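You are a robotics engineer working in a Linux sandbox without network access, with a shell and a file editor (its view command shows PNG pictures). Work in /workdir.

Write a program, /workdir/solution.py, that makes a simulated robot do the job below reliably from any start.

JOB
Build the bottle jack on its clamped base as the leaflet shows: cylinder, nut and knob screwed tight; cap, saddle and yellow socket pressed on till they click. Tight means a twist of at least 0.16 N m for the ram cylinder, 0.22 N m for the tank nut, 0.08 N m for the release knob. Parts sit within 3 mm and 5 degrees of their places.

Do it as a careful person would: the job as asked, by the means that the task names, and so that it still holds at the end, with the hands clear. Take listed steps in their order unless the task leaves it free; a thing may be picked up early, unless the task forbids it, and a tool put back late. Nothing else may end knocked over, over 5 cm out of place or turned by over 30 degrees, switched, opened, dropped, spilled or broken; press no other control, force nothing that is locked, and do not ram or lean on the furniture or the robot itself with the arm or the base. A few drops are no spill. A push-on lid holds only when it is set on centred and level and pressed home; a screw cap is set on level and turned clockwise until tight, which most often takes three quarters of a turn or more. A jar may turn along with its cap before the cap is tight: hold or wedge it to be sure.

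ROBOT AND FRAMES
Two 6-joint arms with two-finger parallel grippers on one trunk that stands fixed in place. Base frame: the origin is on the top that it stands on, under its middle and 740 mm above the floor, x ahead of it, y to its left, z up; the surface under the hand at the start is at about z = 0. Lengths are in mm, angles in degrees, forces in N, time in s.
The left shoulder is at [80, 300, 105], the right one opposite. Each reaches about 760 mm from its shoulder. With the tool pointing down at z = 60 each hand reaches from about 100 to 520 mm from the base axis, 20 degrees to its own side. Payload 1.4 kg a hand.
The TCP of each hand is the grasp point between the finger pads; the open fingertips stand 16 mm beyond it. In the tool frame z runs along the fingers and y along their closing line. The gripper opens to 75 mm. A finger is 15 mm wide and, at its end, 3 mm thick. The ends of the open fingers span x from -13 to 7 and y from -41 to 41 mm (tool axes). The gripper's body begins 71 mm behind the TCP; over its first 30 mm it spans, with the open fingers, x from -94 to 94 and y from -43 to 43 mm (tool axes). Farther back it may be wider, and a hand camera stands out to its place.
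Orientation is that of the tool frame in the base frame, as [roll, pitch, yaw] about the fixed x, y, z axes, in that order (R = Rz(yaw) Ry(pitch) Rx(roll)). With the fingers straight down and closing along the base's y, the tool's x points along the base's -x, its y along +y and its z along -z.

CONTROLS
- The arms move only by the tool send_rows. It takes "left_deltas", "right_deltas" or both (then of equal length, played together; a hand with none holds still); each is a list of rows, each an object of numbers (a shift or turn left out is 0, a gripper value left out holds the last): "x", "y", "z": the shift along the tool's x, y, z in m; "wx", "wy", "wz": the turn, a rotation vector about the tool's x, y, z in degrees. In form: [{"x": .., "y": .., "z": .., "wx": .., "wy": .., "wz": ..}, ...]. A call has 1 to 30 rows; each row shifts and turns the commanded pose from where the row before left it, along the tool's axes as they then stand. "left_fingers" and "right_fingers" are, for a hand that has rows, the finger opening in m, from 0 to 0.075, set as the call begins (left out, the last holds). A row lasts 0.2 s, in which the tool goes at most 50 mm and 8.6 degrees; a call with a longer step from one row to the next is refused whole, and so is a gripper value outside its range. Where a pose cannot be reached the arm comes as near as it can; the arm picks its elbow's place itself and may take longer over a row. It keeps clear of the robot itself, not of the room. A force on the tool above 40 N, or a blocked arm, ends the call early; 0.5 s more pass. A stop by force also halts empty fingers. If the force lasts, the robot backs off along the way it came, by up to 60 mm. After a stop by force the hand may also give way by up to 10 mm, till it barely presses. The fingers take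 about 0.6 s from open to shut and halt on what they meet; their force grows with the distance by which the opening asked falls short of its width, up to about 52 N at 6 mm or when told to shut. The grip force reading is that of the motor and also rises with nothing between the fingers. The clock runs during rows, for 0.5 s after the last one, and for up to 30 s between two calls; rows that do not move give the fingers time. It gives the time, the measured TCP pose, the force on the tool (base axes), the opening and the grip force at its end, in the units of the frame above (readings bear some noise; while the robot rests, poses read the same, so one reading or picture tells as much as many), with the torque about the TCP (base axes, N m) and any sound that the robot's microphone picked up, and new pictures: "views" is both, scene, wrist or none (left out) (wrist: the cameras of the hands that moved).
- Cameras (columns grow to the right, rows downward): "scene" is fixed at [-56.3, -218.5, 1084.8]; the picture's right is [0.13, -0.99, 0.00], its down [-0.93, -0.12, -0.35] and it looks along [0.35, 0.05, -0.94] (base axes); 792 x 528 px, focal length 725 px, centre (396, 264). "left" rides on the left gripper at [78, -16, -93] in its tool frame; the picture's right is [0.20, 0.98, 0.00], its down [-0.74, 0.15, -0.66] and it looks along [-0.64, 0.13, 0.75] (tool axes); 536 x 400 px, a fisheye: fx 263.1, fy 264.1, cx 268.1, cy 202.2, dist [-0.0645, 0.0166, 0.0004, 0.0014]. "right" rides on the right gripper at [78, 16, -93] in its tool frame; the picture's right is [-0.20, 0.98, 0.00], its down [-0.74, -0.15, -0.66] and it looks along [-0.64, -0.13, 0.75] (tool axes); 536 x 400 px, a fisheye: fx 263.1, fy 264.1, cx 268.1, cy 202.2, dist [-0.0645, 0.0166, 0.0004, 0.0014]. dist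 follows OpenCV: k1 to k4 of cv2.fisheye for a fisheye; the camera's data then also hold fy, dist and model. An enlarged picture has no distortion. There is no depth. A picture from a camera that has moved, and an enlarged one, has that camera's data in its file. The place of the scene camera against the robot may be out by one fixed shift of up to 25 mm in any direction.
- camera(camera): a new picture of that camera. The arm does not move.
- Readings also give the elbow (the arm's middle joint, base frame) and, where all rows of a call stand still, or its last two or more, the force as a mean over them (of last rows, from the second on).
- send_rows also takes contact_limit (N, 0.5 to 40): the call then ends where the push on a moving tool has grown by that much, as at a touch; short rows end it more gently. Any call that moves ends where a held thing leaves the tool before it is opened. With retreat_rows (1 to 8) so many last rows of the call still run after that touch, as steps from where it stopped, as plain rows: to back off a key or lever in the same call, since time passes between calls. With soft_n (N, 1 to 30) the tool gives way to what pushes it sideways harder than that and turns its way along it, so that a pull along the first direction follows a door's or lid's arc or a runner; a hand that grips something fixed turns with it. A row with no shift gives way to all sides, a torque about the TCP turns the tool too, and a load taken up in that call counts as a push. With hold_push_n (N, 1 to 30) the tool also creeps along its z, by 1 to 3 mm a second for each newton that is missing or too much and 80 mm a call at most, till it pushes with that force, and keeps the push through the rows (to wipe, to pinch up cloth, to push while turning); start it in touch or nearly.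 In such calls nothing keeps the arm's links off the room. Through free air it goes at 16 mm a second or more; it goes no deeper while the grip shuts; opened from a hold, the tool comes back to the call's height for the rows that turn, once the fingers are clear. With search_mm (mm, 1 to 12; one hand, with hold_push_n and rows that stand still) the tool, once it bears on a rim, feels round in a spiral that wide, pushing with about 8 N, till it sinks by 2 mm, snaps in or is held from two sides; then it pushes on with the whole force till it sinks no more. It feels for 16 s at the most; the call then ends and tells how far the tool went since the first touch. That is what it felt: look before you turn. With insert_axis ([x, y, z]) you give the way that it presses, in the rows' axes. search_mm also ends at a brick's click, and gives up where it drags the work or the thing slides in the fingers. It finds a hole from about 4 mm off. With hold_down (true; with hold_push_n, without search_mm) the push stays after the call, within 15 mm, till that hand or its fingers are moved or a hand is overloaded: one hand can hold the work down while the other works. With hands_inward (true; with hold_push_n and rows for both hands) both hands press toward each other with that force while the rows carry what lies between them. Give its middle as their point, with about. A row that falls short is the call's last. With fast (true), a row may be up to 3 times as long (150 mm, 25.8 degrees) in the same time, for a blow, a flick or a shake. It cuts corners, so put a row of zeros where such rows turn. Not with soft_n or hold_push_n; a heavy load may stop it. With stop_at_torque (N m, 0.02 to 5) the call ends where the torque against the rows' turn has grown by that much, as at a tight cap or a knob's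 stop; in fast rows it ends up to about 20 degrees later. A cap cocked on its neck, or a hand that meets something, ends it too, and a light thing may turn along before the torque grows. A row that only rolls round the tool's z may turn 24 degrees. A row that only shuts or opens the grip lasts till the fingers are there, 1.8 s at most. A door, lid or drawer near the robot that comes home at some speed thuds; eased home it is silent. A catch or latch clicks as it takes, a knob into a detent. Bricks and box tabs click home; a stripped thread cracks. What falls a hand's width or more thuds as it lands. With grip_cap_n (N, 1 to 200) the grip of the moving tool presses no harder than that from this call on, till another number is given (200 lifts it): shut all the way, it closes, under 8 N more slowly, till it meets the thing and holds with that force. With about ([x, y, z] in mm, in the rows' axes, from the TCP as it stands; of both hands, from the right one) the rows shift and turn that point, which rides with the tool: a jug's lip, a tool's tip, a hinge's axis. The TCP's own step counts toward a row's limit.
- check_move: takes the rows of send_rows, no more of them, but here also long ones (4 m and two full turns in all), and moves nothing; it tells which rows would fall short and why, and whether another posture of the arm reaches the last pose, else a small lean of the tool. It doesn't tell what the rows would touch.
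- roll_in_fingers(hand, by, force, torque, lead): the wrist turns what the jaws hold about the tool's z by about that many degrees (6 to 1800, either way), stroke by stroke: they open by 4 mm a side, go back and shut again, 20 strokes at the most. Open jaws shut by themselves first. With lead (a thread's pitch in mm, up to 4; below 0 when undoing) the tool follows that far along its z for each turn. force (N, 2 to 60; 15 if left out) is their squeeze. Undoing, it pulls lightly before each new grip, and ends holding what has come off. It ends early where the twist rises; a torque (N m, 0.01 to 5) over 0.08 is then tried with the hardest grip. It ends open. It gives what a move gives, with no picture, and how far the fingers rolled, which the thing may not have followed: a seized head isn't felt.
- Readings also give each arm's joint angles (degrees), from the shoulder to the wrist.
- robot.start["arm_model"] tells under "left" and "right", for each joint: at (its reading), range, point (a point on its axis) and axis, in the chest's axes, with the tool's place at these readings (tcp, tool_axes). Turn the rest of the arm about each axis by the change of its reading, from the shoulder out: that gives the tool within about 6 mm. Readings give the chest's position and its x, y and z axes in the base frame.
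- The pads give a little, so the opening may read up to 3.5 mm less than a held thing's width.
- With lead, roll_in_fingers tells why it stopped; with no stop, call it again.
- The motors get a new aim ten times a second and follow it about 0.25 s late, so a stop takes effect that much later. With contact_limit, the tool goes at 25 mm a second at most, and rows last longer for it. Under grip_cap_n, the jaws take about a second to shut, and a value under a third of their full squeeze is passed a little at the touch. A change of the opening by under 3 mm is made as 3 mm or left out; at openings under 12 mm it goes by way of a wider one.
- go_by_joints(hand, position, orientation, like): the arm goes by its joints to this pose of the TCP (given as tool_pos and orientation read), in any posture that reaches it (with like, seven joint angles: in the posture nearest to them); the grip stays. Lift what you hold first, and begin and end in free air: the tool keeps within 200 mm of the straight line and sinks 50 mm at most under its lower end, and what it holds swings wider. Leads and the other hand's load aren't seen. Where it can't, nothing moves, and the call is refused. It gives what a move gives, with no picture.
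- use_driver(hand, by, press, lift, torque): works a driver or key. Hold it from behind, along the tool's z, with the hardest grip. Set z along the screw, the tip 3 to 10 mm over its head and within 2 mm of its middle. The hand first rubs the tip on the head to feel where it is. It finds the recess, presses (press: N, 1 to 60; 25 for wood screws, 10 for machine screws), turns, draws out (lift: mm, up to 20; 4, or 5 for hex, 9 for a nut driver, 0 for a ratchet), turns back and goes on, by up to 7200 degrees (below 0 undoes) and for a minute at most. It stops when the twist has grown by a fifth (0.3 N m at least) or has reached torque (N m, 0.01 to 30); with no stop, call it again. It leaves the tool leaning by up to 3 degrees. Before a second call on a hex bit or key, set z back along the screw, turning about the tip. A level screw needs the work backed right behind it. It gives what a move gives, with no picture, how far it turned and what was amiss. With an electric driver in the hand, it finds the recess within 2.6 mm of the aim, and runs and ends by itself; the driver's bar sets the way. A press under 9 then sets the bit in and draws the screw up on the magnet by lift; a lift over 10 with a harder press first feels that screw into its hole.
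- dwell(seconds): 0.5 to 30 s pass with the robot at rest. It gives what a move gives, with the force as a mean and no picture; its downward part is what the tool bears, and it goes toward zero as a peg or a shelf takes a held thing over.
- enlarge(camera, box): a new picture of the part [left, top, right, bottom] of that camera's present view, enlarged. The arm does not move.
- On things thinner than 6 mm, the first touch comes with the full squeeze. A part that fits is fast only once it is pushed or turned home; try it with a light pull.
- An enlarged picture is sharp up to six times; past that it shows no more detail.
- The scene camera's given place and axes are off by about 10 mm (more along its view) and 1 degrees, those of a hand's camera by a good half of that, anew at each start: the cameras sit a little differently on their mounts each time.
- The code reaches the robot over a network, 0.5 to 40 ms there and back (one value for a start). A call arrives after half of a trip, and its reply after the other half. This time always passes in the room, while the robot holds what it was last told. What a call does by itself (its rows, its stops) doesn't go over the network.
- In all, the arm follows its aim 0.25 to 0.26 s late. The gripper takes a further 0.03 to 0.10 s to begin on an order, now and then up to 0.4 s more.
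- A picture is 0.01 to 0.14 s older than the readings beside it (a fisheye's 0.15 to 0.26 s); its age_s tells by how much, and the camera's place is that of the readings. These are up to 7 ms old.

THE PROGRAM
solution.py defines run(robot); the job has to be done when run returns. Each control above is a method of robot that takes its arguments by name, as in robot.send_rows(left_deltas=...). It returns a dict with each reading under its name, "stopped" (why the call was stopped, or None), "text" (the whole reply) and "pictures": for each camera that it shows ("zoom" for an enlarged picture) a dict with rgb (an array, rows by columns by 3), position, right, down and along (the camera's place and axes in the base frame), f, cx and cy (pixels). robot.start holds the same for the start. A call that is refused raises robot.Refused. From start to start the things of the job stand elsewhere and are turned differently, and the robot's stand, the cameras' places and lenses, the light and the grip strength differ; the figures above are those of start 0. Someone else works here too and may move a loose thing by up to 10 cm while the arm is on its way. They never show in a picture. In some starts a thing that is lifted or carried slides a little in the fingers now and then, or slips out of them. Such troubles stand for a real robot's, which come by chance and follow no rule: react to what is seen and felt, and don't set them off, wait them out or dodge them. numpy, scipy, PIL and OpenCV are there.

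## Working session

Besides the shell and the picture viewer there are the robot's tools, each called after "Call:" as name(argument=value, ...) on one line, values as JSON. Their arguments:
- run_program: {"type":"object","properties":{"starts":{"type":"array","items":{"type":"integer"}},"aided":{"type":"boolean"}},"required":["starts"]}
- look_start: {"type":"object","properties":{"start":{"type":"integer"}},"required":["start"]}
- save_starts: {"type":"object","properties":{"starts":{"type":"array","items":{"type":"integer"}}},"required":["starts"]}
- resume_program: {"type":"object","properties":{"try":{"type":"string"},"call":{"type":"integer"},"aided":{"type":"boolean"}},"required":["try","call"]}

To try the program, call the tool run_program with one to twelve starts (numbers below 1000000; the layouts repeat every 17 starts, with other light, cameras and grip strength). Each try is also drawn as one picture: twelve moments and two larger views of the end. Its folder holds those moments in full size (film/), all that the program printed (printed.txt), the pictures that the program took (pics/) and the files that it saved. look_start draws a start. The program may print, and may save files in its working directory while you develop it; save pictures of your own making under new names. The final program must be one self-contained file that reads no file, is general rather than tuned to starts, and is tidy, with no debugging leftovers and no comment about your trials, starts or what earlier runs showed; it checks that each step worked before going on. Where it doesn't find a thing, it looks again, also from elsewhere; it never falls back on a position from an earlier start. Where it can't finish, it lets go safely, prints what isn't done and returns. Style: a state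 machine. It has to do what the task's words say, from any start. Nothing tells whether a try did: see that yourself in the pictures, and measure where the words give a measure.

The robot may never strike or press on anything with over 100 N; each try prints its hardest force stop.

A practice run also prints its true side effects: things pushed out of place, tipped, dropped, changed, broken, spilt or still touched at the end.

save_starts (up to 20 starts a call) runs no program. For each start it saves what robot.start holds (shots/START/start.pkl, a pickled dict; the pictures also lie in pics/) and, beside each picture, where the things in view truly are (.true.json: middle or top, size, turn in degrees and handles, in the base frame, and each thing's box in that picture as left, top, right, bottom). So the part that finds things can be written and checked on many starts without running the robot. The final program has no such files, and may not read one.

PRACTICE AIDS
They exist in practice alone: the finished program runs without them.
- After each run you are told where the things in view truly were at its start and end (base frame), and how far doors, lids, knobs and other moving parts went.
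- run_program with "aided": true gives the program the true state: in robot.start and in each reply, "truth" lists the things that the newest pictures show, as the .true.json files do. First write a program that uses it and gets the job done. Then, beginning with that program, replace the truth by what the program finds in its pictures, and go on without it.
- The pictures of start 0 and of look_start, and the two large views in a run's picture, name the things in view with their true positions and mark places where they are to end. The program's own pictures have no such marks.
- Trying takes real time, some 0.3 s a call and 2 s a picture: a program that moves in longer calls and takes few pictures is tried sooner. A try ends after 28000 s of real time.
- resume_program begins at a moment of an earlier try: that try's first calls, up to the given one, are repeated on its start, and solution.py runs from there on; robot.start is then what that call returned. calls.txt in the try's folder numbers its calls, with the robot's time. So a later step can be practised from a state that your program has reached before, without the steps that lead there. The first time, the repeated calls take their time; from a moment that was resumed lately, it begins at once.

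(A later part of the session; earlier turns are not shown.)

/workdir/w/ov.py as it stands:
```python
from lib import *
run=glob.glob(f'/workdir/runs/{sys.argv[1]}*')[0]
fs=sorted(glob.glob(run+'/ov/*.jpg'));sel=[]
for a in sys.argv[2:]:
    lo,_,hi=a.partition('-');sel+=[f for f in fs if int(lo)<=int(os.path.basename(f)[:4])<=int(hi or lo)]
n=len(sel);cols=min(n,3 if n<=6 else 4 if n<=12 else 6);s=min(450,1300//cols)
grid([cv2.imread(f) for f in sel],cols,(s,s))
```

View /workdir/runs/031_start136/film.png

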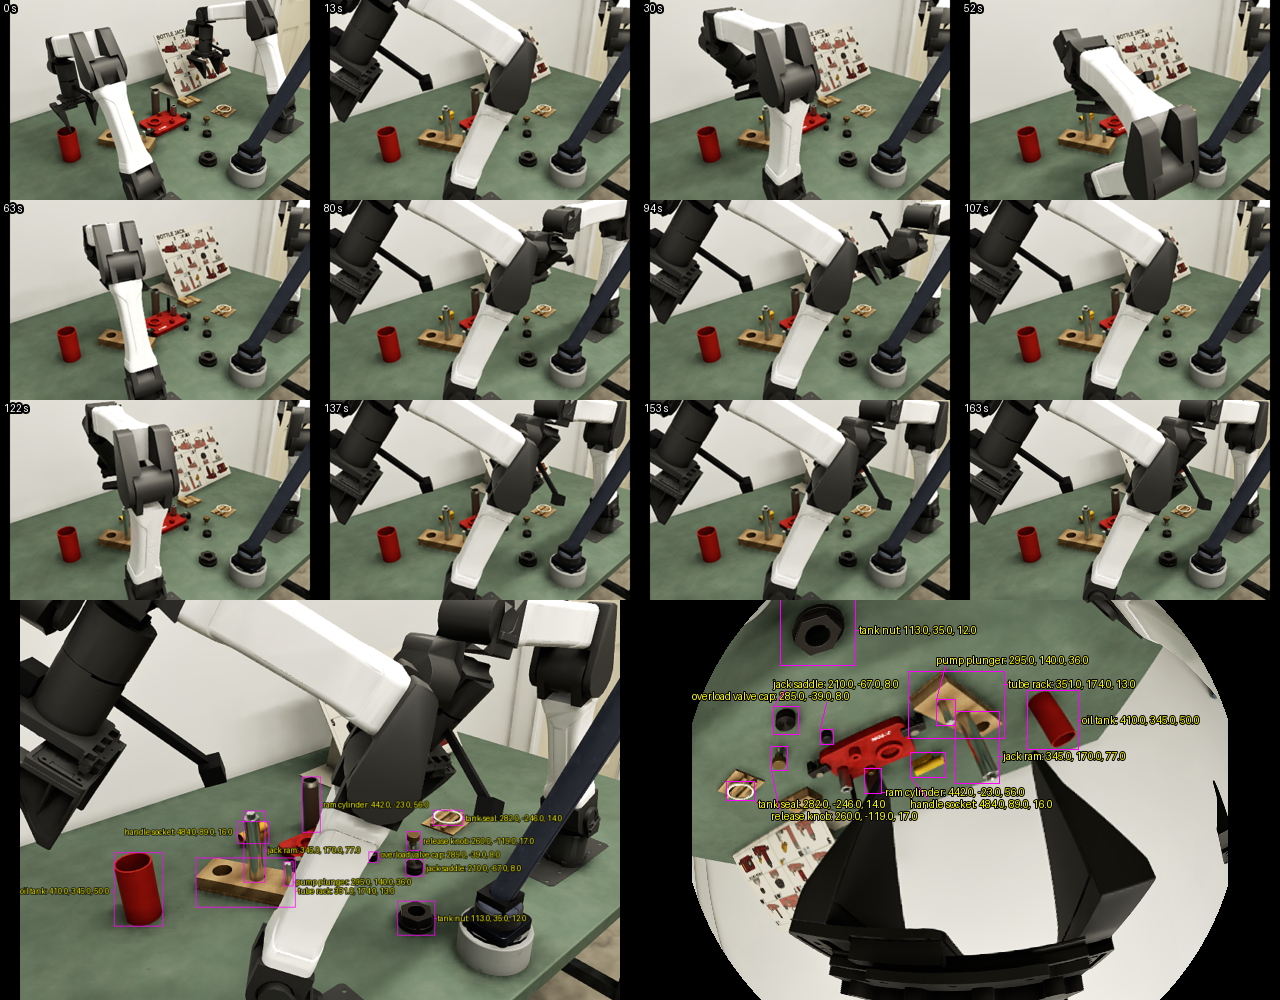

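```bash
cd /workdir; w/lg 031_start126 76 192 | grep -v "sight \|examine" | cut -c1-200
```

```text
76 wide left
77 > l 24 150.0 [172.7 -278.8 266.4] tilt [19.4 -11.7] F [0.2 0.8 -1.2] L [-2.2 -0.1 1.] Tz 0.02 w 75.0 0.0
78 wide left
79 found socket [6.01 -141.61 0.] -16.86
79 STATE next_part None
79 SNAPSHOT knob 79
79 STATE locate knob
81 > l 17 155.5 [141.7 -189.8 107.9] tilt [-5.5 9.8] F [-0.8 1.1 0.6] L [-0.3 0.8 -2.6] Tz 0.01 w 75.0 0.1
82 locate knob left [(1.25, [126.0, -58.0, 0.0], 0), (0.83, [154.0, -41.0, 3.0], 68), (0.74, [157.0, -54.0, 3.0], 68), (0.72, [147.0, -35.0, 3.0], 68)]
83 > l 19 160.9 [117.8 -148.2 92.9] tilt [19.9 -17.2] F [-1.2 0.7 0.2] L [0.2 -0.5 0.3] Tz 0.03 w 75.0 0.0
84 locate knob left [(1.21, [127.0, -57.0, 0.0], 0), (0.5, [145.0, -82.0, 4.0], 68), (0.49, [115.0, -87.0, 4.0], 68), (0.44, [127.0, -91.0, 3.0], 68)]
84 STATE plan knob
84 PLAN knob -1.1 [('left', 10, np.float64(37.0), [274.0, 32.0, 22.0], 0, np.int64(120))] False
84 STATE take knob
85 > l 3 cap=200 fingers=0.04 166.3 [118. -148. 92.8] tilt [20. -17.1] F [0.5 -0.7 0.7] L [0.1 -0.1 0.3] Tz 0.0 w 39.9 0.0
86 > l 10 168.9 [133. -186.3 61.8] tilt [9.3 2.3] F [-0.4 2.6 -0.4] L [-0.7 -1.1 0.2] Tz 0.01 w 39.9 0.0
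87 SETBACK take the knob is not where it was
87 STATE recover knob
88 > r 0 seconds=1 170.6 [549.6 -148.3 318.7] tilt [29.5 22.] F [0.1 0.2 0.] L [0.2 -0.5 -0.4] Tz 0.0 w 75.0 0.0
88 STATE locate knob
90 > l 6 172.8 [137.3 -187. 102.3] tilt [9.3 5.6] F [0.2 -0.4 -1.4] L [-0.1 -0.1 3.2] Tz -0.07 w 39.9 0.1
91 locate knob left [(-0.92, [127.0, -57.0, 0.0], 0)]
92 > l 21 178.1 [141. -184.3 104.1] tilt [0.1 -11.3] F [-0.3 1. -1.] L [-0.2 -0.2 1.3] Tz -0.04 w 39.9 0.1
93 locate knob left [(-0.93, [127.0, -57.0, 0.0], 0)]
93 STATE seek knob
94 wide scene
96 > l 10 182.0 [71.7 -178.4 238.1] tilt [26.9 20.3] F [1.1 -1.3 1.1] L [0.4 -0.2 0.4] Tz 0.01 w 39.9 0.0
97 wide left
99 > l 24 188.7 [-24.6 -353.6 222.9] tilt [27.3 4.5] F [0.5 -0.5 -0.1] L [0. 1.3 0.3] Tz -0.01 w 39.9 0.0
100 wide left
102 > l 20 194.6 [-378.8 -139.8 322.8] tilt [-30.4 22.5] F [0.2 -0.5 -1.4] L [-0.7 -0.4 0.] Tz -0.02 w 39.9 0.1
103 > r 30 201.3 [70. -94.5 224.2] tilt [-47.9 -3.8] F [-3.4 -2.6 -2.1] L [-65. -52.9 -147.1] Tz 0.05 w 75.0 0.0
104 > r 8 203.5 [125.1 -160.1 81.1] tilt [-37.1 -17.2] F [0.2 0.5 1.2] L [0.6 -0.7 -0.5] Tz -0.03 w 75.0 0.1
105 locate knob right [(0.94, [129.0, 8.0, 33.0], 180), (0.53, [126.0, 29.0, 3.0], 68), (0.48, [110.0, 22.0, 3.0], 68), (0.46, [128.0, -4.0, 0.0], 0)]
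106 > r 30 211.2 [579.7 -133.3 478.7] tilt [43.6 30.9] F [0.3 0.7 5.4] L [-15.8 23.2 -164.5] Tz -0.05 w 75.0 0.0
107 > r 8 213.3 [551.4 -148. 317.9] tilt [29.7 22.1] F [1.3 -0.4 2.1] L [-0. 1.1 0.3] Tz 0.0 w 75.0 0.1
108 > l 19 217.7 [5. -172.1 71.1] tilt [42.8 1.9] F [1.5 0.5 1.5] L [-1.1 0.2 -1.3] Tz 0.02 w 39.9 0.0
109 locate knob left [(0.89, [126.0, 6.0, 33.0], 180), (0.73, [125.0, 7.0, -21.0], 1), (0.49, [121.0, 14.0, -18.0], 16), (0.48, [134.0, -5.0, -11.0], 40)]
109 STATE locate knob
111 > l 6 225.0 [18.2 -170.6 80.4] tilt [34.7 -3.3] F [-1. 1.1 -0.8] L [0.5 -0.5 0.3] Tz -0.02 w 39.9 0.1
112 locate knob left [(0.85, [126.0, 6.0, 33.0], 180), (0.59, [136.0, -11.0, 3.0], 68), (0.56, [128.0, -14.0, 3.0], 68), (0.15, [99.0, 26.0, 3.0], 68)]
113 > l 20 231.1 [-377.9 -139.5 323.5] tilt [-30.3 22.8] F [0.6 -0.1 -0.2] L [-1. 0.5 -0.7] Tz -0.02 w 39.9 0.0
114 > r 30 237.9 [143.5 -148.8 79.8] tilt [-37.1 -17.2] F [1.8 1.1 0.4] L [1.2 0.5 0.3] Tz 0.01 w 75.0 0.2
115 locate knob right [(0.87, [129.0, 7.0, 33.0], 180), (0.72, [129.0, 8.0, -22.0], 1), (0.46, [133.0, -4.0, -18.0], 24), (0.36, [136.0, -11.0, 3.0], 68)]
115 STATE plan knob
115 PLAN knob -1000.0 [] False
115 PLAN knob -1000.0 [] False
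115 PLAN knob -1000.0 [] False
115 PLAN knob -1000.0 [] False
115 PLAN knob -1000.0 [] True
115 PLAN knob -17.5 [('left', 135, np.float64(18.0), [153.0, 70.0, 17.0], 100, 0), ('left', 35, np.float64(37.0), [274.0, 32.0, 22.0], 0, np.int64(120))] True
115 PLAN knob -15.33 [('right', 135, np.float64(18.0), [219.0, -144.0, 17.0], 100, 0), ('right', 45, np.float64(36.0), [274.0, 32.0, 22.0], 0, np.int64(120))] True
115 STATE take knob
116 > r 3 cap=200 fingers=0.04 252.3 [143.5 -149.1 79.7] tilt [-37.1 -17.2] F [-0.6 -0.1 0.] L [1.2 0.4 0.3] Tz -0.01 w 39.9 0.1
117 > r 18 256.7 [109.1 -194.8 38.7] tilt [-38.9 10.1] F [1.6 1.3 -0.2] L [1. 0.9 1.] Tz 0.02 w 39.9 0.0
119 > r 5 258.4 [95.5 -193.2 28.8] tilt [-39.4 10.7] F [0.2 -1.2 0.4] L [1. 1.3 -0.4] Tz 0.03 w 39.9 0.1
121 > r 4 259.7 [87.7 -191.5 18.3] tilt [-39.2 10.5] F [-2.3 -10. 10.4] L [1.5 3.6 -0.5] Tz 0.04 w 39.9 0.3 stops so far: 1, the hardest at 40 N stopped in row 4 (right hand): the force on the tool pa
121 SETBACK take stopped in row 4 (right hand): the force on the tool passed its limit at 40 N (the readings are from after the stop); the commanded pose is now the measured one
121 STATE recover knob
122 > r 0 seconds=1 261.3 [87.7 -191.6 18.3] tilt [-39.2 10.5] F [-0.1 -0.2 -0.] L [-0.1 0. 0.] Tz 0.0 w 39.9 0.1 stops so far: 1, the hardest at 40 N
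123 > r 3 cap=200 fingers=0.04 262.4 [87.7 -191.6 18.3] tilt [-39.2 10.5] F [0.1 -0.1 -0.] L [-0.1 0. 0.] Tz 0.0 w 39.9 0.0 stops so far: 1, the hardest at 40 N
124 > r 6 264.2 [103. -195.7 36.3] tilt [-39.3 10.6] F [0.3 1.1 -0.] L [0. -1.9 -0.4] Tz 0.03 w 39.9 0.1 stops so far: 1, the hardest at 40 N
124 STATE locate knob
125 STATE seek knob
126 wide scene
128 > r 17 269.3 [174.9 -216.8 258.9] tilt [-24.3 6.9] F [-0.6 0.5 -1.1] L [0.1 -0.4 1.5] Tz -0.01 w 39.9 0.1 stops so far: 1, the hardest at 40 N
129 wide right
131 > r 17 274.6 [551. -149.6 318.7] tilt [29.8 22.1] F [1.2 0.6 0.9] L [0.9 0.2 -0.5] Tz -0.03 w 39.9 0.0 stops so far: 1, the hardest at 40 N
132 > l 23 279.8 [76.1 -119. 169.6] tilt [33.6 -38.4] F [-1.1 0.6 -0.3] L [-1.3 0.3 -0.6] Tz 0.02 w 39.9 0.1 stops so far: 1, the hardest at 40 N
133 wide left
135 > l 20 285.8 [42. -143.1 84.8] tilt [3.7 -34.8] F [-0.8 0.4 1.] L [-0.1 1.3 -2.7] Tz 0.02 w 39.9 0.1 stops so far: 1, the hardest at 40 N
136 locate knob left [(0.69, [126.0, 8.0, 33.0], 180), (0.32, [104.0, 1.0, 2.0], 68), (0.25, [137.0, 3.0, -0.0], 0), (0.2, [118.0, 29.0, 4.0], 68)]
137 > l 16 290.9 [51.1 -183.6 101.6] tilt [15.1 6.6] F [1.3 -2.3 1.3] L [-0.2 -0. -0.] Tz 0.04 w 39.9 0.0 stops so far: 1, the hardest at 40 N
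138 locate knob left [(0.8, [125.0, 5.0, 33.0], 180), (0.72, [126.0, 5.0, -22.0], 1), (0.66, [129.0, 1.0, -27.0], 5), (0.29, [104.0, 1.0, 2.0], 68)]
138 STATE locate knob
140 > l 7 299.5 [39.4 -167.6 92.7] tilt [25.3 -5.2] F [0.8 -1.2 0.6] L [0.2 0.4 -0.] Tz 0.04 w 39.9 0.1 stops so far: 1, the hardest at 40 N
141 locate knob left [(0.88, [125.0, 6.0, 33.0], 180), (0.57, [135.0, -12.0, 3.0], 68), (0.35, [147.0, 10.0, 3.0], 68), (0.27, [93.0, 18.0, 3.0], 68)]
142 > l 20 305.3 [-378.8 -140. 321.6] tilt [-30.2 22.6] F [0.9 -0.5 -0.8] L [-1.2 0.1 1.2] Tz 0.02 w 39.9 0.1 stops so far: 1, the hardest at 40 N
143 > r 19 309.7 [154.8 -185.5 82.3] tilt [-40.7 3.6] F [1.7 -0.1 1.5] L [-1.2 1. -2.1] Tz 0.01 w 39.9 0.1 stops so far: 1, the hardest at 40 N
144 locate knob right [(0.86, [128.0, 9.0, 33.0], 180), (0.79, [127.0, 8.0, -20.0], 1), (0.53, [132.0, -3.0, -12.0], 27), (0.48, [137.0, 18.0, -12.0], 36)]
144 STATE plan knob
144 PLAN knob -1000.0 [] False
144 PLAN knob -1000.0 [] False
144 PLAN knob -1000.0 [] False
144 PLAN knob -1000.0 [] False
144 PLAN knob -1000.0 [] True
144 PLAN knob -17.05 [('right', 135, np.float64(18.0), [235.0, -168.0, 17.0], 100, 0), ('right', 40, np.float64(37.0), [274.0, 32.0, 22.0], 0, np.int64(120))] True
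144 PLAN knob -17.05 [('right', 135, np.float64(18.0), [235.0, -168.0, 17.0], 100, 0), ('right', 40, np.float64(37.0), [274.0, 32.0, 22.0], 0, np.int64(120))] True
144 PLAN knob -15.35 [('left', 135, np.float64(18.0), [72.0, 109.0, 17.0], 100, 0), ('left', 40, np.float64(35.0), [274.0, 32.0, 22.0], 0, np.int64(120))] True
144 STATE take knob
145 > r 19 330.6 [549.1 -148.9 318.3] tilt [29.5 22.2] F [-0.1 0.4 -3.] L [0.8 -1.2 0.] Tz 0.04 w 39.9 0.0 stops so far: 1, the hardest at 40 N
146 > l 3 cap=200 fingers=0.04 331.8 [-378.8 -140.3 322.1] tilt [-30.4 22.6] F [0.5 -0. -0.2] L [-0.6 0.1 0.4] Tz 0.04 w 39.9 0.0 stops so far: 1, the hardest at 40 N
147 > l 22 337.3 [41.3 -192.6 41.4] tilt [39. 10.7] F [0.9 -1.3 0.3] L [-1.7 0.3 -1.7] Tz 0.04 w 39.9 0.0 stops so far: 1, the hardest at 40 N
149 > l 4 338.9 [43. -200.4 40.2] tilt [39.1 10.5] F [1.2 -0.6 0.5] L [0.2 0.7 -1.1] Tz -0.03 w 39.9 0.1 stops so far: 1, the hardest at 40 N
150 > l 5 340.4 [55.5 -196.8 26.5] tilt [39.1 10.5] F [-0.6 0.9 1.] L [0.4 0.1 -0.1] Tz 0.02 w 39.9 0.1 stops so far: 1, the hardest at 40 N
152 > l 4 341.9 [65.4 -193.6 17.4] tilt [39.6 10.7] F [-0.8 0.3 1.4] L [1. 0.6 -0.6] Tz 0.02 w 39.9 0.0 stops so far: 1, the hardest at 40 N
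153 > l 3 343.0 [65.6 -192.7 16.8] tilt [39.5 10.6] F [-1.2 2.9 3.4] L [1.2 0.1 -1.9] Tz 0.0 w 39.9 0.0 stops so far: 1, the hardest at 40 N
154 > l 3 344.1 [65.7 -192.9 16.6] tilt [39.6 10.5] F [-1.4 5.8 5.6] L [1.7 -0.4 -3.] Tz -0.01 w 39.9 0.0 stops so far: 1, the hardest at 40 N
155 > l 3 345.3 [65.6 -192.6 16.5] tilt [39.6 10.4] F [-2.6 6.7 8.4] L [1.7 -1. -4.] Tz 0.05 w 39.9 0.0 stops so far: 1, the hardest at 40 N
156 > l 3 346.4 [65.6 -192.6 16.9] tilt [39.6 10.4] F [-0.2 -0.6 -0.5] L [0.3 0.1 -0.4] Tz 0.04 w 39.9 0.0 stops so far: 1, the hardest at 40 N
157 > l 3 cap=35 fingers=0.0 348.1 [65.8 -192.8 16.9] tilt [39.7 10.3] F [-0.6 0.3 0.2] L [0.2 0.2 -0.4] Tz 0.01 w 22.5 31.6 stops so far: 1, the hardest at 40 N
159 > l 3 349.5 [75.3 -190.6 33.2] tilt [-0.7 -0.1] F [0. 1.4 -0.5] L [0.6 -1.5 1.9] Tz 0.01 w 22.5 31.7 stops so far: 1, the hardest at 40 N
160 > l 6 351.2 [73.1 -191.2 51.5] tilt [-1.2 -0.2] F [0.5 -0.2 -2.5] L [1. -3.7 4.6] Tz 0.0 w 22.5 31.2 stops so far: 1, the hardest at 40 N
161 held knob 0.51 0.5 0.81 [0.48 -0.75 -0.22 0.51 0.17 0.05] 0.7
161 STATE carry knob
162 > l 30 358.3 [-8.5 -238.6 46.4] tilt [-37.8 -40.7] F [-0.7 0.6 0.4] L [-6.7 18.3 -13.8] Tz -0.03 w 22.5 31.7 stops so far: 1, the hardest at 40 N
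163 > l 4 359.6 [-25.1 -244.4 30.2] tilt [-39. -41.1] F [-0.3 1. 0.3] L [-0.2 2. 1.1] Tz 0.01 w 22.5 31.4 stops so far: 1, the hardest at 40 N
164 held knob 0.55 0.74 0.79 [0.94 0.26 -4.62 1.29 1.19 0.2] 0.91
165 > l 3 360.9 [-26.4 -242.1 27.5] tilt [-38.6 -41.3] F [1.4 -1.8 -0.4] L [-0.2 0.8 2.5] Tz -0.01 w 22.5 31.7 stops so far: 1, the hardest at 40 N
166 > l 3 362.1 [-25.6 -241.8 25.9] tilt [-38.6 -41.2] F [0.4 0. 0.4] L [-0.7 0.8 0.8] Tz -0.04 w 22.5 31.0 stops so far: 1, the hardest at 40 N
167 > l 3 363.2 [-25.9 -242.1 21.3] tilt [-38.6 -41.2] F [0.6 0.3 0.4] L [-0.7 0.4 0.7] Tz 0.0 w 22.5 31.5 stops so far: 1, the hardest at 40 N
168 > l 3 364.3 [-25. -242.2 19.5] tilt [-38.6 -41.2] F [-0.4 0.8 0.4] L [-0.7 1. 0.9] Tz 0.01 w 22.5 31.5 stops so far: 1, the hardest at 40 N
169 > l 3 365.5 [-25.4 -242.3 18.2] tilt [-38.6 -41.2] F [0. -0.1 0.3] L [-0.6 1.1 0.8] Tz -0.03 w 22.5 31.1 stops so far: 1, the hardest at 40 N
170 > l 3 366.6 [-25.6 -242.5 16.8] tilt [-38.6 -41.2] F [0.2 -0.1 0.3] L [-0.2 1.1 0.7] Tz -0.02 w 22.5 31.2 stops so far: 1, the hardest at 40 N
171 > l 3 367.7 [-25.6 -242.4 15.5] tilt [-38.7 -41.1] F [0.1 -0.1 1.1] L [-0.3 1. 0.4] Tz -0.03 w 22.5 32.0 stops so far: 1, the hardest at 40 N
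172 > l 3 368.9 [-25.8 -242.5 15.4] tilt [-38.7 -41.1] F [0. -0.1 2.6] L [-0. 0.7 -1.4] Tz -0.01 w 22.5 32.0 stops so far: 1, the hardest at 40 N
173 > l 3 370.0 [-26. -242.8 15.2] tilt [-38.7 -41.2] F [0.2 0.2 3.9] L [0.6 0.4 -4.4] Tz -0.02 w 22.5 31.6 stops so far: 1, the hardest at 40 N
174 > l 3 371.2 [-26. -242.8 15.4] tilt [-38.7 -41.2] F [0.2 0.3 0.2] L [0.1 0. -0.2] Tz 0.01 w 22.5 31.9 stops so far: 1, the hardest at 40 N
175 > l 3 cap=200 fingers=0.034 372.5 [-26.1 -242.8 14.9] tilt [-38.7 -41.2] F [0.4 -1.1 0.1] L [0.1 -0.1 0.3] Tz 0.0 w 33.6 0.1 stops so far: 1, the hardest at 40 N
176 > l 6 374.3 [-30.6 -248.7 45.6] tilt [-20.8 -22.1] F [-0.4 0.5 -1.] L [1.3 -0.9 2.] Tz 0.01 w 33.6 0.0 stops so far: 1, the hardest at 40 N
176 STATE locate knob
178 > l 10 377.4 [-39.3 -256.3 101.] tilt [5.2 9.8] F [0.8 -0.1 0.3] L [0.3 0.1 0.4] Tz 0.0 w 33.6 0.0 stops so far: 1, the hardest at 40 N
179 locate knob left [(1.1, [79.0, 102.0, 3.0], 68), (0.69, [86.0, 120.0, 3.0], 68), (0.63, [83.0, 128.0, 3.0], 68)]
180 > l 19 383.6 [-379.5 -141.3 322.4] tilt [-30.5 22.6] F [0.1 -0.3 -2.9] L [0.9 -1.1 0.4] Tz 0.05 w 33.6 0.0 stops so far: 1, the hardest at 40 N
181 > r 29 390.1 [45.8 -161.5 116.2] tilt [-30.4 -32.3] F [-0.1 0.3 0.9] L [1.5 -0.3 -1.1] Tz 0.01 w 39.9 0.1 stops so far: 1, the hardest at 40 N
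182 locate knob right [(0.89, [82.0, 104.0, 3.0], 68), (0.65, [73.0, 110.0, -8.0], 28), (0.58, [46.0, 138.0, 29.0], 119), (0.49, [88.0, 115.0, 3.0], 68)]
182 STATE plan knob
182 PLAN knob -3.11 [('left', 40, np.float64(35.0), [274.0, 32.0, 22.0], 0, np.int64(120))] False
182 STATE take knob
183 > r 29 405.4 [551.4 -147.3 318.3] tilt [29.7 22.2] F [1.2 0.3 0.5] L [-0.8 1.1 -0.1] Tz -0.02 w 39.9 0.0 stops so far: 1, the hardest at 40 N
184 > l 3 cap=200 fingers=0.04 406.7 [-379.5 -141.6 322.7] tilt [-30.6 22.7] F [0.5 0.3 0.8] L [0.9 -0.8 -0.1] Tz -0.02 w 39.6 0.1 stops so far: 1, the hardest at 40 N
185 > l 30 414.9 [-86.9 -59. 207.3] tilt [15.3 18.2] F [1.3 -0.6 2.3] L [-222.1 -43.6 -160.4] Tz -0.05 w 39.6 0.0 stops so far: 1, the hardest at 40 N
186 > l 23 420.0 [-47.2 -270.4 49.] tilt [11.1 26.4] F [-0. -0.6 0.9] L [1.6 -0.8 -0.4] Tz 0.02 w 39.6 0.1 stops so far: 1, the hardest at 40 N
188 > l 5 421.3 [-43.6 -269.2 40.2] tilt [11.6 26.3] F [-1.6 0.2 4.4] L [4.1 -1.8 -7.3] Tz 0.11 w 39.6 0.1 left hand out of reach, approached as far as the arm can: row 3 (row 3: the arm would meet th
188 SETBACK take out of reach, approached as far as the arm can: row 3 (row 3: the arm would meet the robot's body; short by 5.0 mm and 0.0 degrees)
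188 STATE recover knob
189 > r 0 seconds=1 422.9 [551.4 -147.4 318.3] tilt [29.7 22.3] F [0.6 0.2 0.3] L [-0.5 0.8 -0.1] Tz -0.04 w 39.9 0.0 stops so far: 1, the hardest at 40 N
190 > l 3 cap=200 fingers=0.04 424.0 [-43.7 -269.1 40.2] tilt [11.6 26.3] F [-1.7 0.6 3.5] L [0. -0.1 0.] Tz 0.13 w 39.6 0.0 stops so far: 1, the hardest at 40 N
191 > l 8 426.2 [-18.2 -252.7 61.1] tilt [11.3 26.5] F [-0.4 0.2 -1.3] L [-1.3 -1.4 4.6] Tz 0.01 w 39.6 0.1 stops so far: 1, the hardest at 40 N
191 STATE locate knob
```

```bash
cd /workdir/w; python3 ov.py 031_start126 109 115 118 120 136 148 151 158; w=/workdir/w; ./lg 031_start126 116 121 | grep sight; ./lg 031_start126 147 158 | grep sight; ./lg 031_start126 186 188 | grep sight
```

```text
118 sight right knob 0.55 0.85 0.97 [-2.27 0.5 2.01 0.3 -0.1 0.03] 0.87
120 sight right knob 0.5 0.84 0.95 [-0.04 0.14 -0.22 0.06 -0.09 -0.04] 0.85
148 sight left knob 0.57 0.87 0.99 [-3.98 -1.44 0.91 -0.16 0.02 -0.06] 0.88
151 sight left knob 0.52 0.84 0.96 [0.08 0.43 -0.22 -0.16 0.07 0.01] 0.84
158 sight left knob 0.5 0.59 0.81 [-0.92 -0.66 -0.49 1.04 0.17 -0.06] 0.73
187 sight left knob 0.54 0.91 1.0 [-3.03 -0.88 -1.9 0.27 0.16 0.09] 0.93
```

View /workdir/w/t.png

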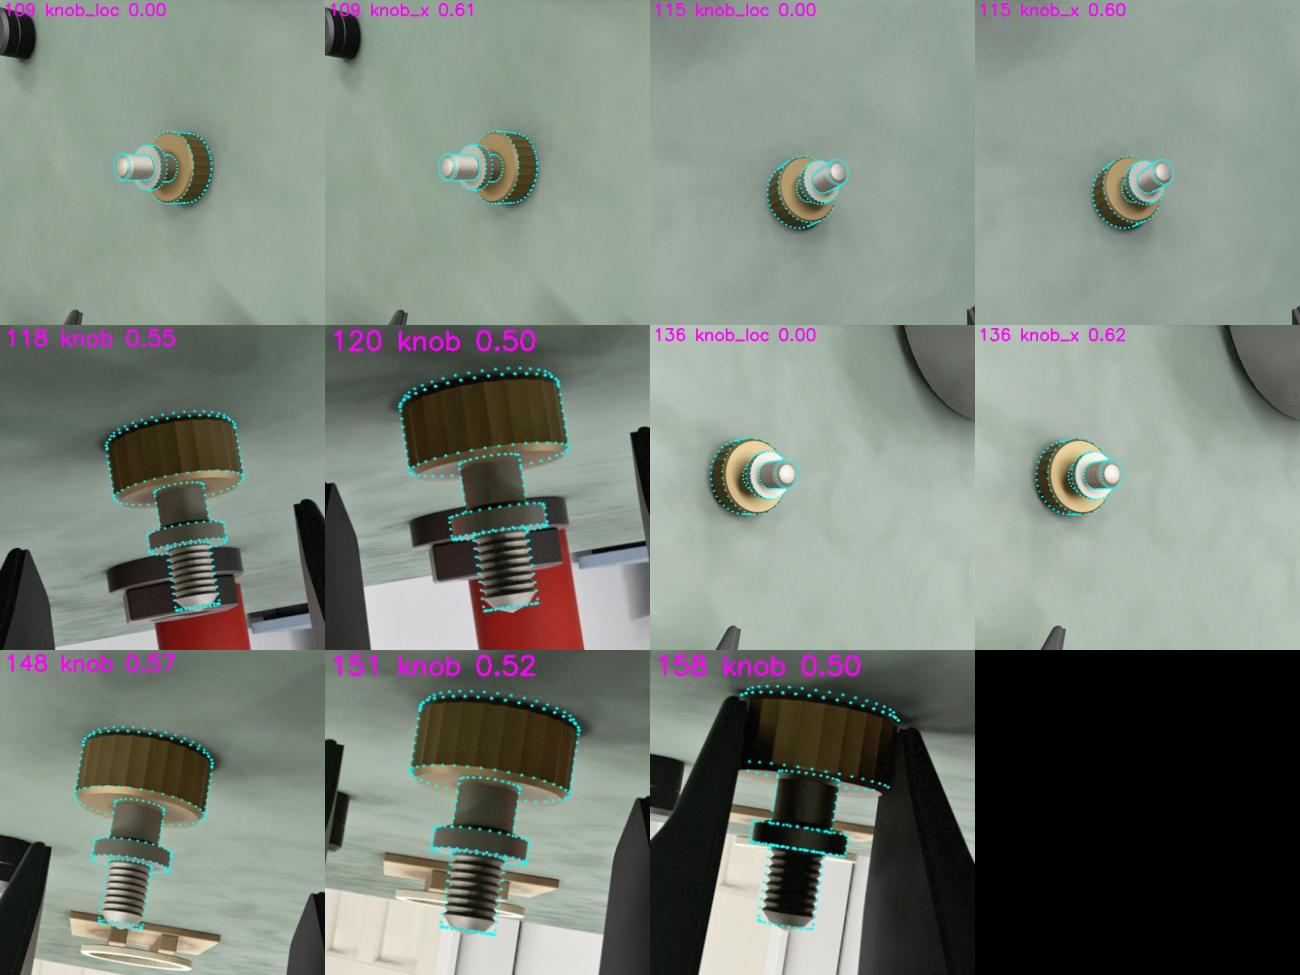

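```bash
cd /workdir; grep -n SETBACK runs/031_start124/log.txt runs/031_start134/log.txt runs/029_start137/log.txt runs/029_start133/log.txt| cut -c1-260
```

```text
runs/031_start124/log.txt:767:[633|1150|72] SETBACK take stopped in row 6 (left hand): the held thing left the tool; the commanded pose is now the measured one
runs/031_start134/log.txt:666:[551|1073|64] SETBACK carry the ram does not go onto its seat
runs/029_start137/log.txt:651:[535|896|48] SETBACK carry the ram does not go onto its seat
runs/029_start137/log.txt:729:[602|992|50] SETBACK carry the ram does not go onto its seat
runs/029_start133/log.txt:331:[271|490|30] SETBACK take out of reach, approached as far as the arm can: row 2 (row 2: the arm would meet the other arm; short by 3.0 mm and 0.0 degrees)
runs/029_start133/log.txt:353:[286|516|34] SETBACK take out of reach, approached as far as the arm can: row 1 (row 1: the arm would meet the robot's body; short by 3.0 mm and 0.0 degrees)
runs/029_start133/log.txt:1141:[938|1534|100] SETBACK carry the plunger does not go onto its seat
```

```bash
cd /workdir; w/lg 031_start124 622 645 | cut -c1-170; echo; w/lg 031_start134 495 575 | cut -c1-150
```

```text
622 examine left nut [238.28 67.69 0.] [(0.71, 0.65, 1.0, 0), (0.25, 0.8, 1.0, 115), (0.23, 0.8, 1.0, 115), (0.25, 0.73, 1.0, 115), (0.23, 0.76, 1.0, 115)]
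622 locate nut left [(1.07, [238.0, 68.0, 0.0], 0), (0.51, [235.0, 78.0, 29.0], 115), (0.51, [252.0, 84.0, 29.0], 115), (0.5, [231.0, 79.0, 30.0], 115)]
622 STATE plan nut
622 PLAN nut -2.56 [('left', 40, np.float64(27.0), [366.0, 37.0, 122.0], 0, np.int64(120))] False
622 STATE take nut
623 > l 3 cap=200 fingers=0.066 1033.2 [-43. -103.6 112.7] tilt [4.7 -8.9] F [-0.9 0.5 -0.4] L [-1.2 -0.8 0.1] Tz 0.04 w 66.4 0.0
624 > l 19 1037.6 [-54.6 -143.9 54.2] tilt [31.5 19.2] F [1.3 -0.9 0.5] L [0.5 1.3 -0.4] Tz 0.0 w 66.4 0.0
625 sight left nut 0.62 0.74 1.0 [1.11 -1.66 0.82 -0.23 -0.18 1.34] 0.98
626 > l 5 1039.3 [-44.1 -133.9 41.4] tilt [31.1 20.3] F [-0. 1.2 0.4] L [-1.4 0.8 -1.5] Tz -0.04 w 66.4 0.1
627 sight left nut 0.54 0.63 1.0 [0.31 0.52 0.01 0. -0.22 -0.28] 0.97
628 > l 4 1040.8 [-36.8 -129.9 29.8] tilt [31.1 20.3] F [0.2 0.2 0.6] L [-2. 0.4 -1.2] Tz -0.02 w 66.4 0.0
629 > l 3 1041.9 [-35.9 -130.5 27.8] tilt [31.2 20.3] F [0.1 0.6 1.6] L [-1.9 0.2 -1.1] Tz 0.0 w 66.4 0.1
630 > l 3 cap=45 fingers=0.0 1043.6 [-36. -130.4 28.3] tilt [31.1 20.5] F [0.2 0.7 1.7] L [-2. 0.1 -1.6] Tz -0.01 w 44.0 45.8
631 sight left nut 0.58 0.56 0.95 [-1.29 0.49 0.73 -0.25 0.54 -0.27] 0.92
632 > l 4 1045.1 [-30.1 -128.5 1.7] tilt [-0.6 0.3] F [0.6 0.1 -1.9] L [4. -5. 6.] Tz -0.04 w 44.0 46.1
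633 > l 6 1047.0 [-26.2 -125.1 25.9] tilt [-1.7 -0.9] F [0.6 -0.6 -1.2] L [1. -1.7 2.8] Tz 0.06 w 0.3 0.1 stopped in row 6 (left hand): the held thing left the tool; the 
633 SETBACK take stopped in row 6 (left hand): the held thing left the tool; the commanded pose is now the measured one
633 STATE recover nut
634 > r 0 seconds=1 1048.5 [499.8 -195.1 323.] tilt [30.3 22.5] F [-0.1 0. 0.1] L [-0.1 -0.5 0.1] Tz 0.01 w 68.0 0.1
634 STATE locate nut
635 STATE seek nut
636 wide scene
637 > l 11 1052.0 [-143.3 -245.9 218.3] tilt [21.9 15.9] F [0.1 0.4 -3.] L [1.1 -0.8 1.] Tz 0.0 w 0.3 0.0
638 wide left
639 examine left nut [236.11 70.89 -2.19] [(0.8, 0.9, 1.0, 0), (0.8, 0.9, 1.0, 0), (0.27, 0.82, 1.0, 180), (0.25, 0.83, 1.0, 180), (0.19, 0.79, 1.0, 115)]
639 found nut [234.47 72.02 0.] 63.94
639 STATE locate nut
641 > l 9 1055.8 [-53. -158.8 111.6] tilt [11.1 12.9] F [0. 0.2 1.] L [-1. -0.3 -1.2] Tz 0.0 w 0.3 0.0
642 examine left nut [237.34 71.41 -0.03] [(0.75, 0.8, 1.0, 0), (0.23, 0.77, 1.0, 115), (0.25, 0.74, 1.0, 115), (0.16, 0.84, 1.0, 115), (0.21, 0.76, 1.0, 115)]
642 locate nut left [(1.23, [237.0, 71.0, 0.0], 0), (0.66, [216.0, 69.0, 29.0], 115), (0.66, [220.0, 78.0, 29.0], 115), (0.64, [221.0, 64.0, 30.0], 115)]
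643 > l 13 1060.5 [-105.2 -99.1 81.6] tilt [37.6 -21.1] F [-1.2 -0.4 -0.2] L [2.2 -0.8 -0.4] Tz -0.01 w 0.3 0.0
644 examine left nut [235.16 71.4 -0.04] [(0.78, 0.91, 1.0, 0), (0.78, 0.91, 1.0, 0), (0.27, 0.76, 1.0, 180), (0.2, 0.76, 1.0, 115), (0.19, 0.74, 1.0, 115)]
644 locate nut left [(1.27, [235.0, 71.0, 0.0], 0), (0.69, [232.0, 72.0, 23.0], 180), (0.59, [220.0, 78.0, 29.0], 115), (0.55, [228.0, 95.0, 29.0], 115)]
644 STATE plan nut
644 PLAN nut -3.08 [('right', 40, np.float64(27.0), [366.0, 37.0, 122.0], 0, np.int64(105))] False
644 STATE take nut
645 > l 20 1067.6 [-431.9 -198.3 321.4] tilt [-30.7 21.4] F [1. -0.6 -1.4] L [-1.6 -0.8 1.4] Tz -0.02 w 0.3 0.1

495 > l 5 893.4 [-183.2 46.5 141.6] tilt [10.2 35.7] F [0.4 0.5 1.6] L [0.3 0.6 -1.2] Tz -0.03 w 40.0 0.1
496 > l 3 894.6 [-182.8 47.7 138.8] tilt [10.2 35.6] F [0.4 0.2 1.6] L [0.4 0.4 -1.] Tz 0.0 w 40.0 0.1
497 > l 3 cap=50 fingers=0.0 895.9 [-183. 47.8 138.3] tilt [10.1 35.6] F [0.4 -0.2 1.1] L [0.2 -0.1 -0.5] Tz -0.03 w 23.5 53.8
498 sight left ram 0.59 0.09 0.69 [-0.21 0.06 -0.12 0.17 0.03 0.01] 0.38
499 > l 7 898.1 [-181.8 53.3 7.9] tilt [0.1 0.1] F [-1.9 0.7 -4.8] L [13.1 -2.2 21.4] Tz 0.0 w 23.5 54.2
500 > l 4 899.5 [-182. 52.5 12.3] tilt [0.2 0.3] F [0.4 -0.1 -4.5] L [12.8 -2.5 23.6] Tz -0.01 w 23.5 54.1
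501 > l 4 900.8 [-182. 51.8 18.8] tilt [0.2 0.4] F [0.1 0.2 -6.2] L [13.6 -2. 26.2] Tz -0.02 w 23.5 54.1
502 > l 4 902.2 [-182. 52.6 29.8] tilt [0.2 0.3] F [-2.4 0.3 -6.5] L [13.8 -2.1 24.6] Tz 0.03 w 23.5 53.5
503 > l 3 903.4 [-182.1 52.4 35.2] tilt [0.2 0.4] F [-2.5 0.4 -7.5] L [14. -1.9 24.4] Tz 0.02 w 23.5 54.0
504 > l 4 904.7 [-182. 52.7 40.2] tilt [0.2 0.4] F [-1. -0.1 -6.6] L [14.1 -1.6 25.9] Tz 0.01 w 23.5 54.1
505 held ram 0.66 0.2 0.86 [-0.76 -0.34 0.12 -0.11 0.33 -0.01] 0.5
505 STATE carry ram
506 > l 18 909.2 [-2. -1.8 142.] tilt [0.5 0.9] F [-1. 0.9 -5.9] L [6.8 -5.2 24.2] Tz -0.01 w 23.5 54.6
507 held ram 0.63 0.02 0.85 [-4.67 3.17 -0.25 1.41 2.08 0.02] 0.34
508 jack left 0.81 0.34 [0.46 1.34 1.42 -0.13 0.01 -0.05]
509 sight left cylinder 0.81 0.18 0.35 [0.13 -0.49 -0.05 -0.19 -0.04 -0.04] 0.48
510 > l 3 911.0 [-0.1 0.3 136.2] tilt [0.2 0.5] F [3.5 -2.7 -0.4] L [6.6 -5.3 27.8] Tz 0.02 w 23.5 54.0
511 > l 3 912.1 [0.2 0.5 135.9] tilt [0.2 0.5] F [1. -1.2 -2.9] L [6.7 -5.5 27.4] Tz 0.01 w 23.5 54.6
512 held ram 0.53 0.01 0.87 [-5.67 3.74 1.25 1.67 2.49 0.02] 0.36
513 jack left 0.81 0.33 [-0.26 0.93 0.76 -0.02 -0.05 -0.01]
514 sight left cylinder 0.59 0.13 0.3 [1.54 -1.02 -1.15 0.02 0.13 -0.13] 0.44
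515 > l 3 913.7 [0.4 2.7 134.7] tilt [0.1 0.1] F [3.6 -2.3 -1.4] L [6.6 -6.3 30.5] Tz 0.01 w 23.5 53.7
516 > l 3 914.9 [1.2 2.3 133.6] tilt [0.1 0.1] F [2.3 -1. -2.8] L [6.4 -6.6 30.2] Tz 0.0 w 23.5 53.9
517 > l 3 916.0 [2. 1.7 131.7] tilt [0.2 0.1] F [2.8 -1.8 -1.5] L [6.9 -5.8 30.9] Tz -0.01 w 23.5 54.3
518 > l 3 917.2 [1.2 0.8 131.8] tilt [0.2 0.1] F [1.5 -1.4 -2.8] L [8.1 -6.2 30.7] Tz -0.01 w 23.5 54.0
519 > l 3 918.4 [1.3 0.9 131.7] tilt [0.2 0.1] F [-1.5 0.7 -6.3] L [8.7 -7.1 30.9] Tz 0.0 w 23.5 53.5
520 > l 3 919.5 [1.7 1.5 132.7] tilt [0. -0.] F [-1.7 1.1 -7.1] L [9.4 -7.4 29.9] Tz 0.0 w 23.5 54.1
521 > l 3 920.7 [1.7 1.6 132.7] tilt [-0. 0.] F [-0.8 -0.1 -4.8] L [9.9 -7.1 29.9] Tz 0.01 w 23.5 54.0
522 > l 3 921.9 [2.1 2.1 132.7] tilt [0.1 0.1] F [-1.7 1. -6.4] L [9.8 -6.3 29.9] Tz 0.03 w 23.5 54.5
523 > l 3 923.0 [1.7 3.3 133.5] tilt [-0.1 -0.] F [-1.8 0.6 -6.9] L [9. -6.4 29.1] Tz 0.01 w 23.5 53.7
524 > l 3 924.2 [1.6 3.5 133.4] tilt [-0.1 -0.] F [1.4 -1. -3.] L [8. -5.9 27.9] Tz -0.02 w 23.5 53.4
525 > l 3 925.3 [0.7 2.7 131.3] tilt [-0.1 -0.] F [2.8 -2.4 -0.6] L [8. -6.2 28.7] Tz 0.0 w 23.5 54.1
525 entered [-0.7 0.52 112.82] [1.42 2.12 18.51]
526 > l 4 926.7 [2.2 4.1 130.7] tilt [-1. -1.2] F [0.5 -0.7 0.6] L [9.4 -7.3 19.5] Tz 0.01 w 23.5 54.6
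527 held ram 0.41 0.05 0.86 [0.48 -0.72 0.08 -0.39 -0.16 -0.] 0.44
527 stalled [0.78 1.91 112.16] -0.0
528 > l 28 933.0 [2.1 3.3 130.5] tilt [-0.2 -0.1] F [-0.2 0. -1.6] L [1.8 -2.7 10.] Tz 0.04 w 23.5 54.2
529 > l 5 934.6 [2. 3.8 131.2] tilt [-0.2 -0.2] F [-0.2 0.6 -4.6] L [6.4 -5.8 24.9] Tz 0.0 w 23.5 54.3
530 > l 4 935.9 [1.9 4.1 130.4] tilt [-0.8 -1.] F [1. -0.6 1.7] L [8.4 -7.7 15.9] Tz 0.04 w 23.5 53.9
531 held ram 0.39 0.05 0.85 [-0.79 0.09 -1.23 -0.02 0.4 0.01] 0.43
531 stalled [0.52 1.93 111.86] -0.0
532 > l 28 942.3 [0.7 3.5 130.4] tilt [0.1 -0.2] F [-0.1 -0.2 -1.4] L [2.2 -3.1 9.8] Tz 0.03 w 23.5 54.2
533 > l 5 943.9 [2.9 2.4 131.1] tilt [-0.2 -0.1] F [-0.7 0.5 -5.6] L [7.1 -5.4 24.9] Tz -0.02 w 23.5 53.8
534 > l 4 945.2 [3.1 2.1 130.5] tilt [-0.8 -0.7] F [1. -1. 1.4] L [8.9 -7.6 15.6] Tz 0.0 w 23.5 54.0
535 held ram 0.42 0.03 0.75 [-2.45 4.27 -2.09 1.84 1.17 0.06] 0.42
535 stalled [1.69 -0.1 112.04] -0.0
536 > l 28 951.6 [3. 1.1 130.2] tilt [-0.3 0.] F [-1. 0.2 -2.] L [3.5 -2.4 10.2] Tz 0.01 w 23.5 54.5
537 > l 5 953.1 [2.9 1.4 131.1] tilt [-0.4 0.1] F [-1.3 0.4 -5.4] L [7.5 -6. 24.7] Tz 0.0 w 23.5 53.7
538 > l 4 954.5 [3.3 1.3 130.3] tilt [-1.1 -0.6] F [0.2 -0.2 1.6] L [9.6 -7.6 15.6] Tz 0.02 w 23.5 53.8
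539 held ram 0.41 0.03 0.79 [-1.33 2.73 -1.92 1.17 0.65 0.04] 0.42
539 stalled [1.88 -0.9 111.84] -0.0
540 > l 28 960.9 [-0.1 0.3 130.3] tilt [0.2 0.3] F [0. -0.7 -0.3] L [4.8 -3.1 10.] Tz 0.07 w 23.5 53.9
541 > l 5 962.4 [1. 0.3 130.7] tilt [-0.1 0.1] F [1.4 -1.1 -0.9] L [8.4 -7.5 25.1] Tz 0.02 w 23.5 53.9
542 > l 4 963.8 [1. 0.6 130.2] tilt [-0.9 -0.8] F [0.3 -1. 3.4] L [10.3 -9.3 15.8] Tz 0.03 w 23.5 54.1
543 held ram 0.42 0.03 0.74 [-2.27 1.09 -1.43 0.43 1.06 0.03] 0.41
543 stalled [-1.48 -3.81 110.24] -0.0
544 > l 28 970.2 [-0.7 -0.5 128.7] tilt [0.3 0.3] F [0.6 -1. 1.6] L [5.7 -3.4 10.2] Tz 0.04 w 23.5 54.1
545 > l 5 971.8 [0.7 -1.2 129.2] tilt [-0. 0.3] F [-0.8 0.4 -4.2] L [9.3 -8. 25.8] Tz -0.01 w 23.5 54.0
546 > l 4 973.1 [3. 1. 128.9] tilt [-1. -0.8] F [0.8 -0.6 2.] L [9.9 -7.8 16.2] Tz -0.04 w 23.7 53.8
547 held ram 0.42 0.03 0.75 [-1.12 1.36 -0.49 0.6 0.5 0.02] 0.43
547 stalled [1.56 -1.2 110.36] -0.0
548 > l 28 979.5 [2.4 0.5 128.8] tilt [-0.1 0.1] F [0.2 -0.8 -1.] L [3.8 -2.8 10.2] Tz 0.04 w 23.7 53.5
549 > l 5 981.1 [3. 0.8 129.6] tilt [-0.2 0.1] F [-1. 0.7 -5.8] L [8.6 -5.3 25.4] Tz 0.04 w 23.7 54.3
550 > l 4 982.4 [3. 1.1 129.] tilt [-0.7 -0.6] F [1.2 -1.2 3.2] L [10. -6.8 16.2] Tz 0.03 w 23.7 54.2
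551 held ram 0.43 0.02 0.75 [-2.89 2.72 -0.5 1.21 1.28 0.03] 0.41
551 stalled [-1.12 -4. 109.97] -0.0
551 SETBACK carry the ram does not go onto its seat
551 STATE recover ram
552 > r 0 seconds=1 984.2 [502.3 -194.2 318.1] tilt [30.1 21.7] F [0.3 0. 0.1] L [-2.4 1.4 1.2] Tz -0.01 w 42.6 0.1
553 > l 4 985.5 [0.3 -2.1 129.2] tilt [0.4 0.7] F [-0.7 0.6 -6.1] L [8.3 -6. 26.] Tz 0.04 w 23.7 53.5
554 > l 5 987.1 [0.8 -3.4 138.] tilt [0.6 1.2] F [-3.1 1.8 -8.1] L [7.2 -5.8 29.8] Tz 0.03 w 23.7 54.1
555 held ram 0.4 -0.0 0.73 [-2.04 4.84 0.65 2.12 0.95 0.02] 0.4
556 held ram 0.4 0.0 0.86 [3.56 -2.34 0.62 -1.13 -1.62 -0.04] 0.41
556 STATE carry ram
557 > l 6 989.4 [-11.8 -18.3 142.8] tilt [5.2 7.5] F [-2.7 1.2 -7.2] L [7.2 -5.4 23.8] Tz -0.02 w 23.7 53.9
558 held ram 0.66 0.01 0.85 [9.52 -5.95 -0.33 -2.69 -4.24 -0.08] 0.32
559 jack left 0.8 0.35 [-0.43 0.12 0.23 0.06 -0.06 -0.]
560 sight left cylinder 0.77 0.18 0.33 [0.04 -0.42 -0.13 -0.13 0.04 -0.04] 0.48
561 > l 3 991.3 [-0.1 0.1 135.1] tilt [0.4 0.7] F [0.2 -0.5 -4.1] L [6.1 -5.7 28.7] Tz 0.0 w 23.7 54.2
562 > l 3 992.4 [-0.7 1.1 135.9] tilt [0. -0.1] F [2.6 -2.2 -1.2] L [5.7 -6.6 28.4] Tz -0.02 w 23.7 53.4
563 held ram 0.63 -0.0 0.87 [3.44 -2.36 0.36 -1.06 -1.51 -0.] 0.36
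564 jack left 0.8 0.32 [-0.88 0.19 0.18 0.04 -0.12 0.04]
565 sight left cylinder 0.71 0.17 0.37 [-0.06 -0.13 0.03 -0.12 0. -0.01] 0.49
566 > l 3 994.1 [-0.3 0.6 136.2] tilt [-0.4 -0.8] F [-2.1 2.2 -7.6] L [7.2 -7.7 25.9] Tz -0.04 w 23.7 53.9
567 > l 3 995.3 [1.3 -0.4 136.] tilt [0.2 0.1] F [-2.7 3. -8.5] L [6.9 -6.7 24.4] Tz -0.02 w 23.7 54.0
568 > l 3 996.4 [1.2 -0.6 135.1] tilt [0.2 0.1] F [0.8 -0.7 -2.9] L [7. -6.3 24.] Tz 0.0 w 23.7 54.4
569 > l 3 997.6 [0.6 -1. 131.6] tilt [0.4 0.4] F [2.9 -2.2 -1.1] L [7.2 -5.9 26.2] Tz -0.02 w 23.7 54.3
570 > l 3 998.8 [0.8 -1. 131.6] tilt [0.4 0.4] F [0.1 -0.2 -4.2] L [7.6 -6.1 26.2] Tz 0.0 w 23.7 53.5
571 > l 3 999.9 [0.6 -1.1 131.5] tilt [0.4 0.4] F [-1.8 0.5 -6.2] L [8.1 -6.4 26.3] Tz 0.02 w 23.7 54.4
572 > l 3 1001.1 [0.6 -1.1 131.5] tilt [0.4 0.4] F [-1. 0.2 -5.] L [8.8 -6.3 26.3] Tz 0.02 w 23.7 54.2
573 > l 3 1002.2 [1. -0.3 132.7] tilt [0.3 0.3] F [-2.1 1.1 -6.8] L [8.7 -6.4 25.2] Tz 0.0 w 23.7 54.1
574 > l 3 1003.4 [1.4 0.3 132.8] tilt [0.3 0.2] F [1.1 -1.3 -2.6] L [8.6 -5.6 23.8] Tz 0.04 w 23.7 54.0
575 > l 3 1004.5 [0.8 -0.4 128.6] tilt [0.4 0.5] F [2.9 -2.6 -1.] L [7.8 -5.3 26.7] Tz 0.03 w 23.7 53.9
```

```bash
cd /workdir/w; python3 ov.py 031_start134 498 505 507 512 514 527 535 551 558 563 565 509; cat ov.py
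```

```text
from lib import *
run=glob.glob(f'/workdir/runs/{sys.argv[1]}*')[0]
fs=sorted(glob.glob(run+'/ov/*.jpg'));sel=[]
for a in sys.argv[2:]:
    lo,_,hi=a.partition('-');sel+=[f for f in fs if int(lo)<=int(os.path.basename(f)[:4])<=int(hi or lo)]
n=len(sel);cols=min(n,3 if n<=6 else 4 if n<=12 else 6);s=min(450,1300//cols)
grid([cv2.imread(f) for f in sel],cols,(s,s))
```

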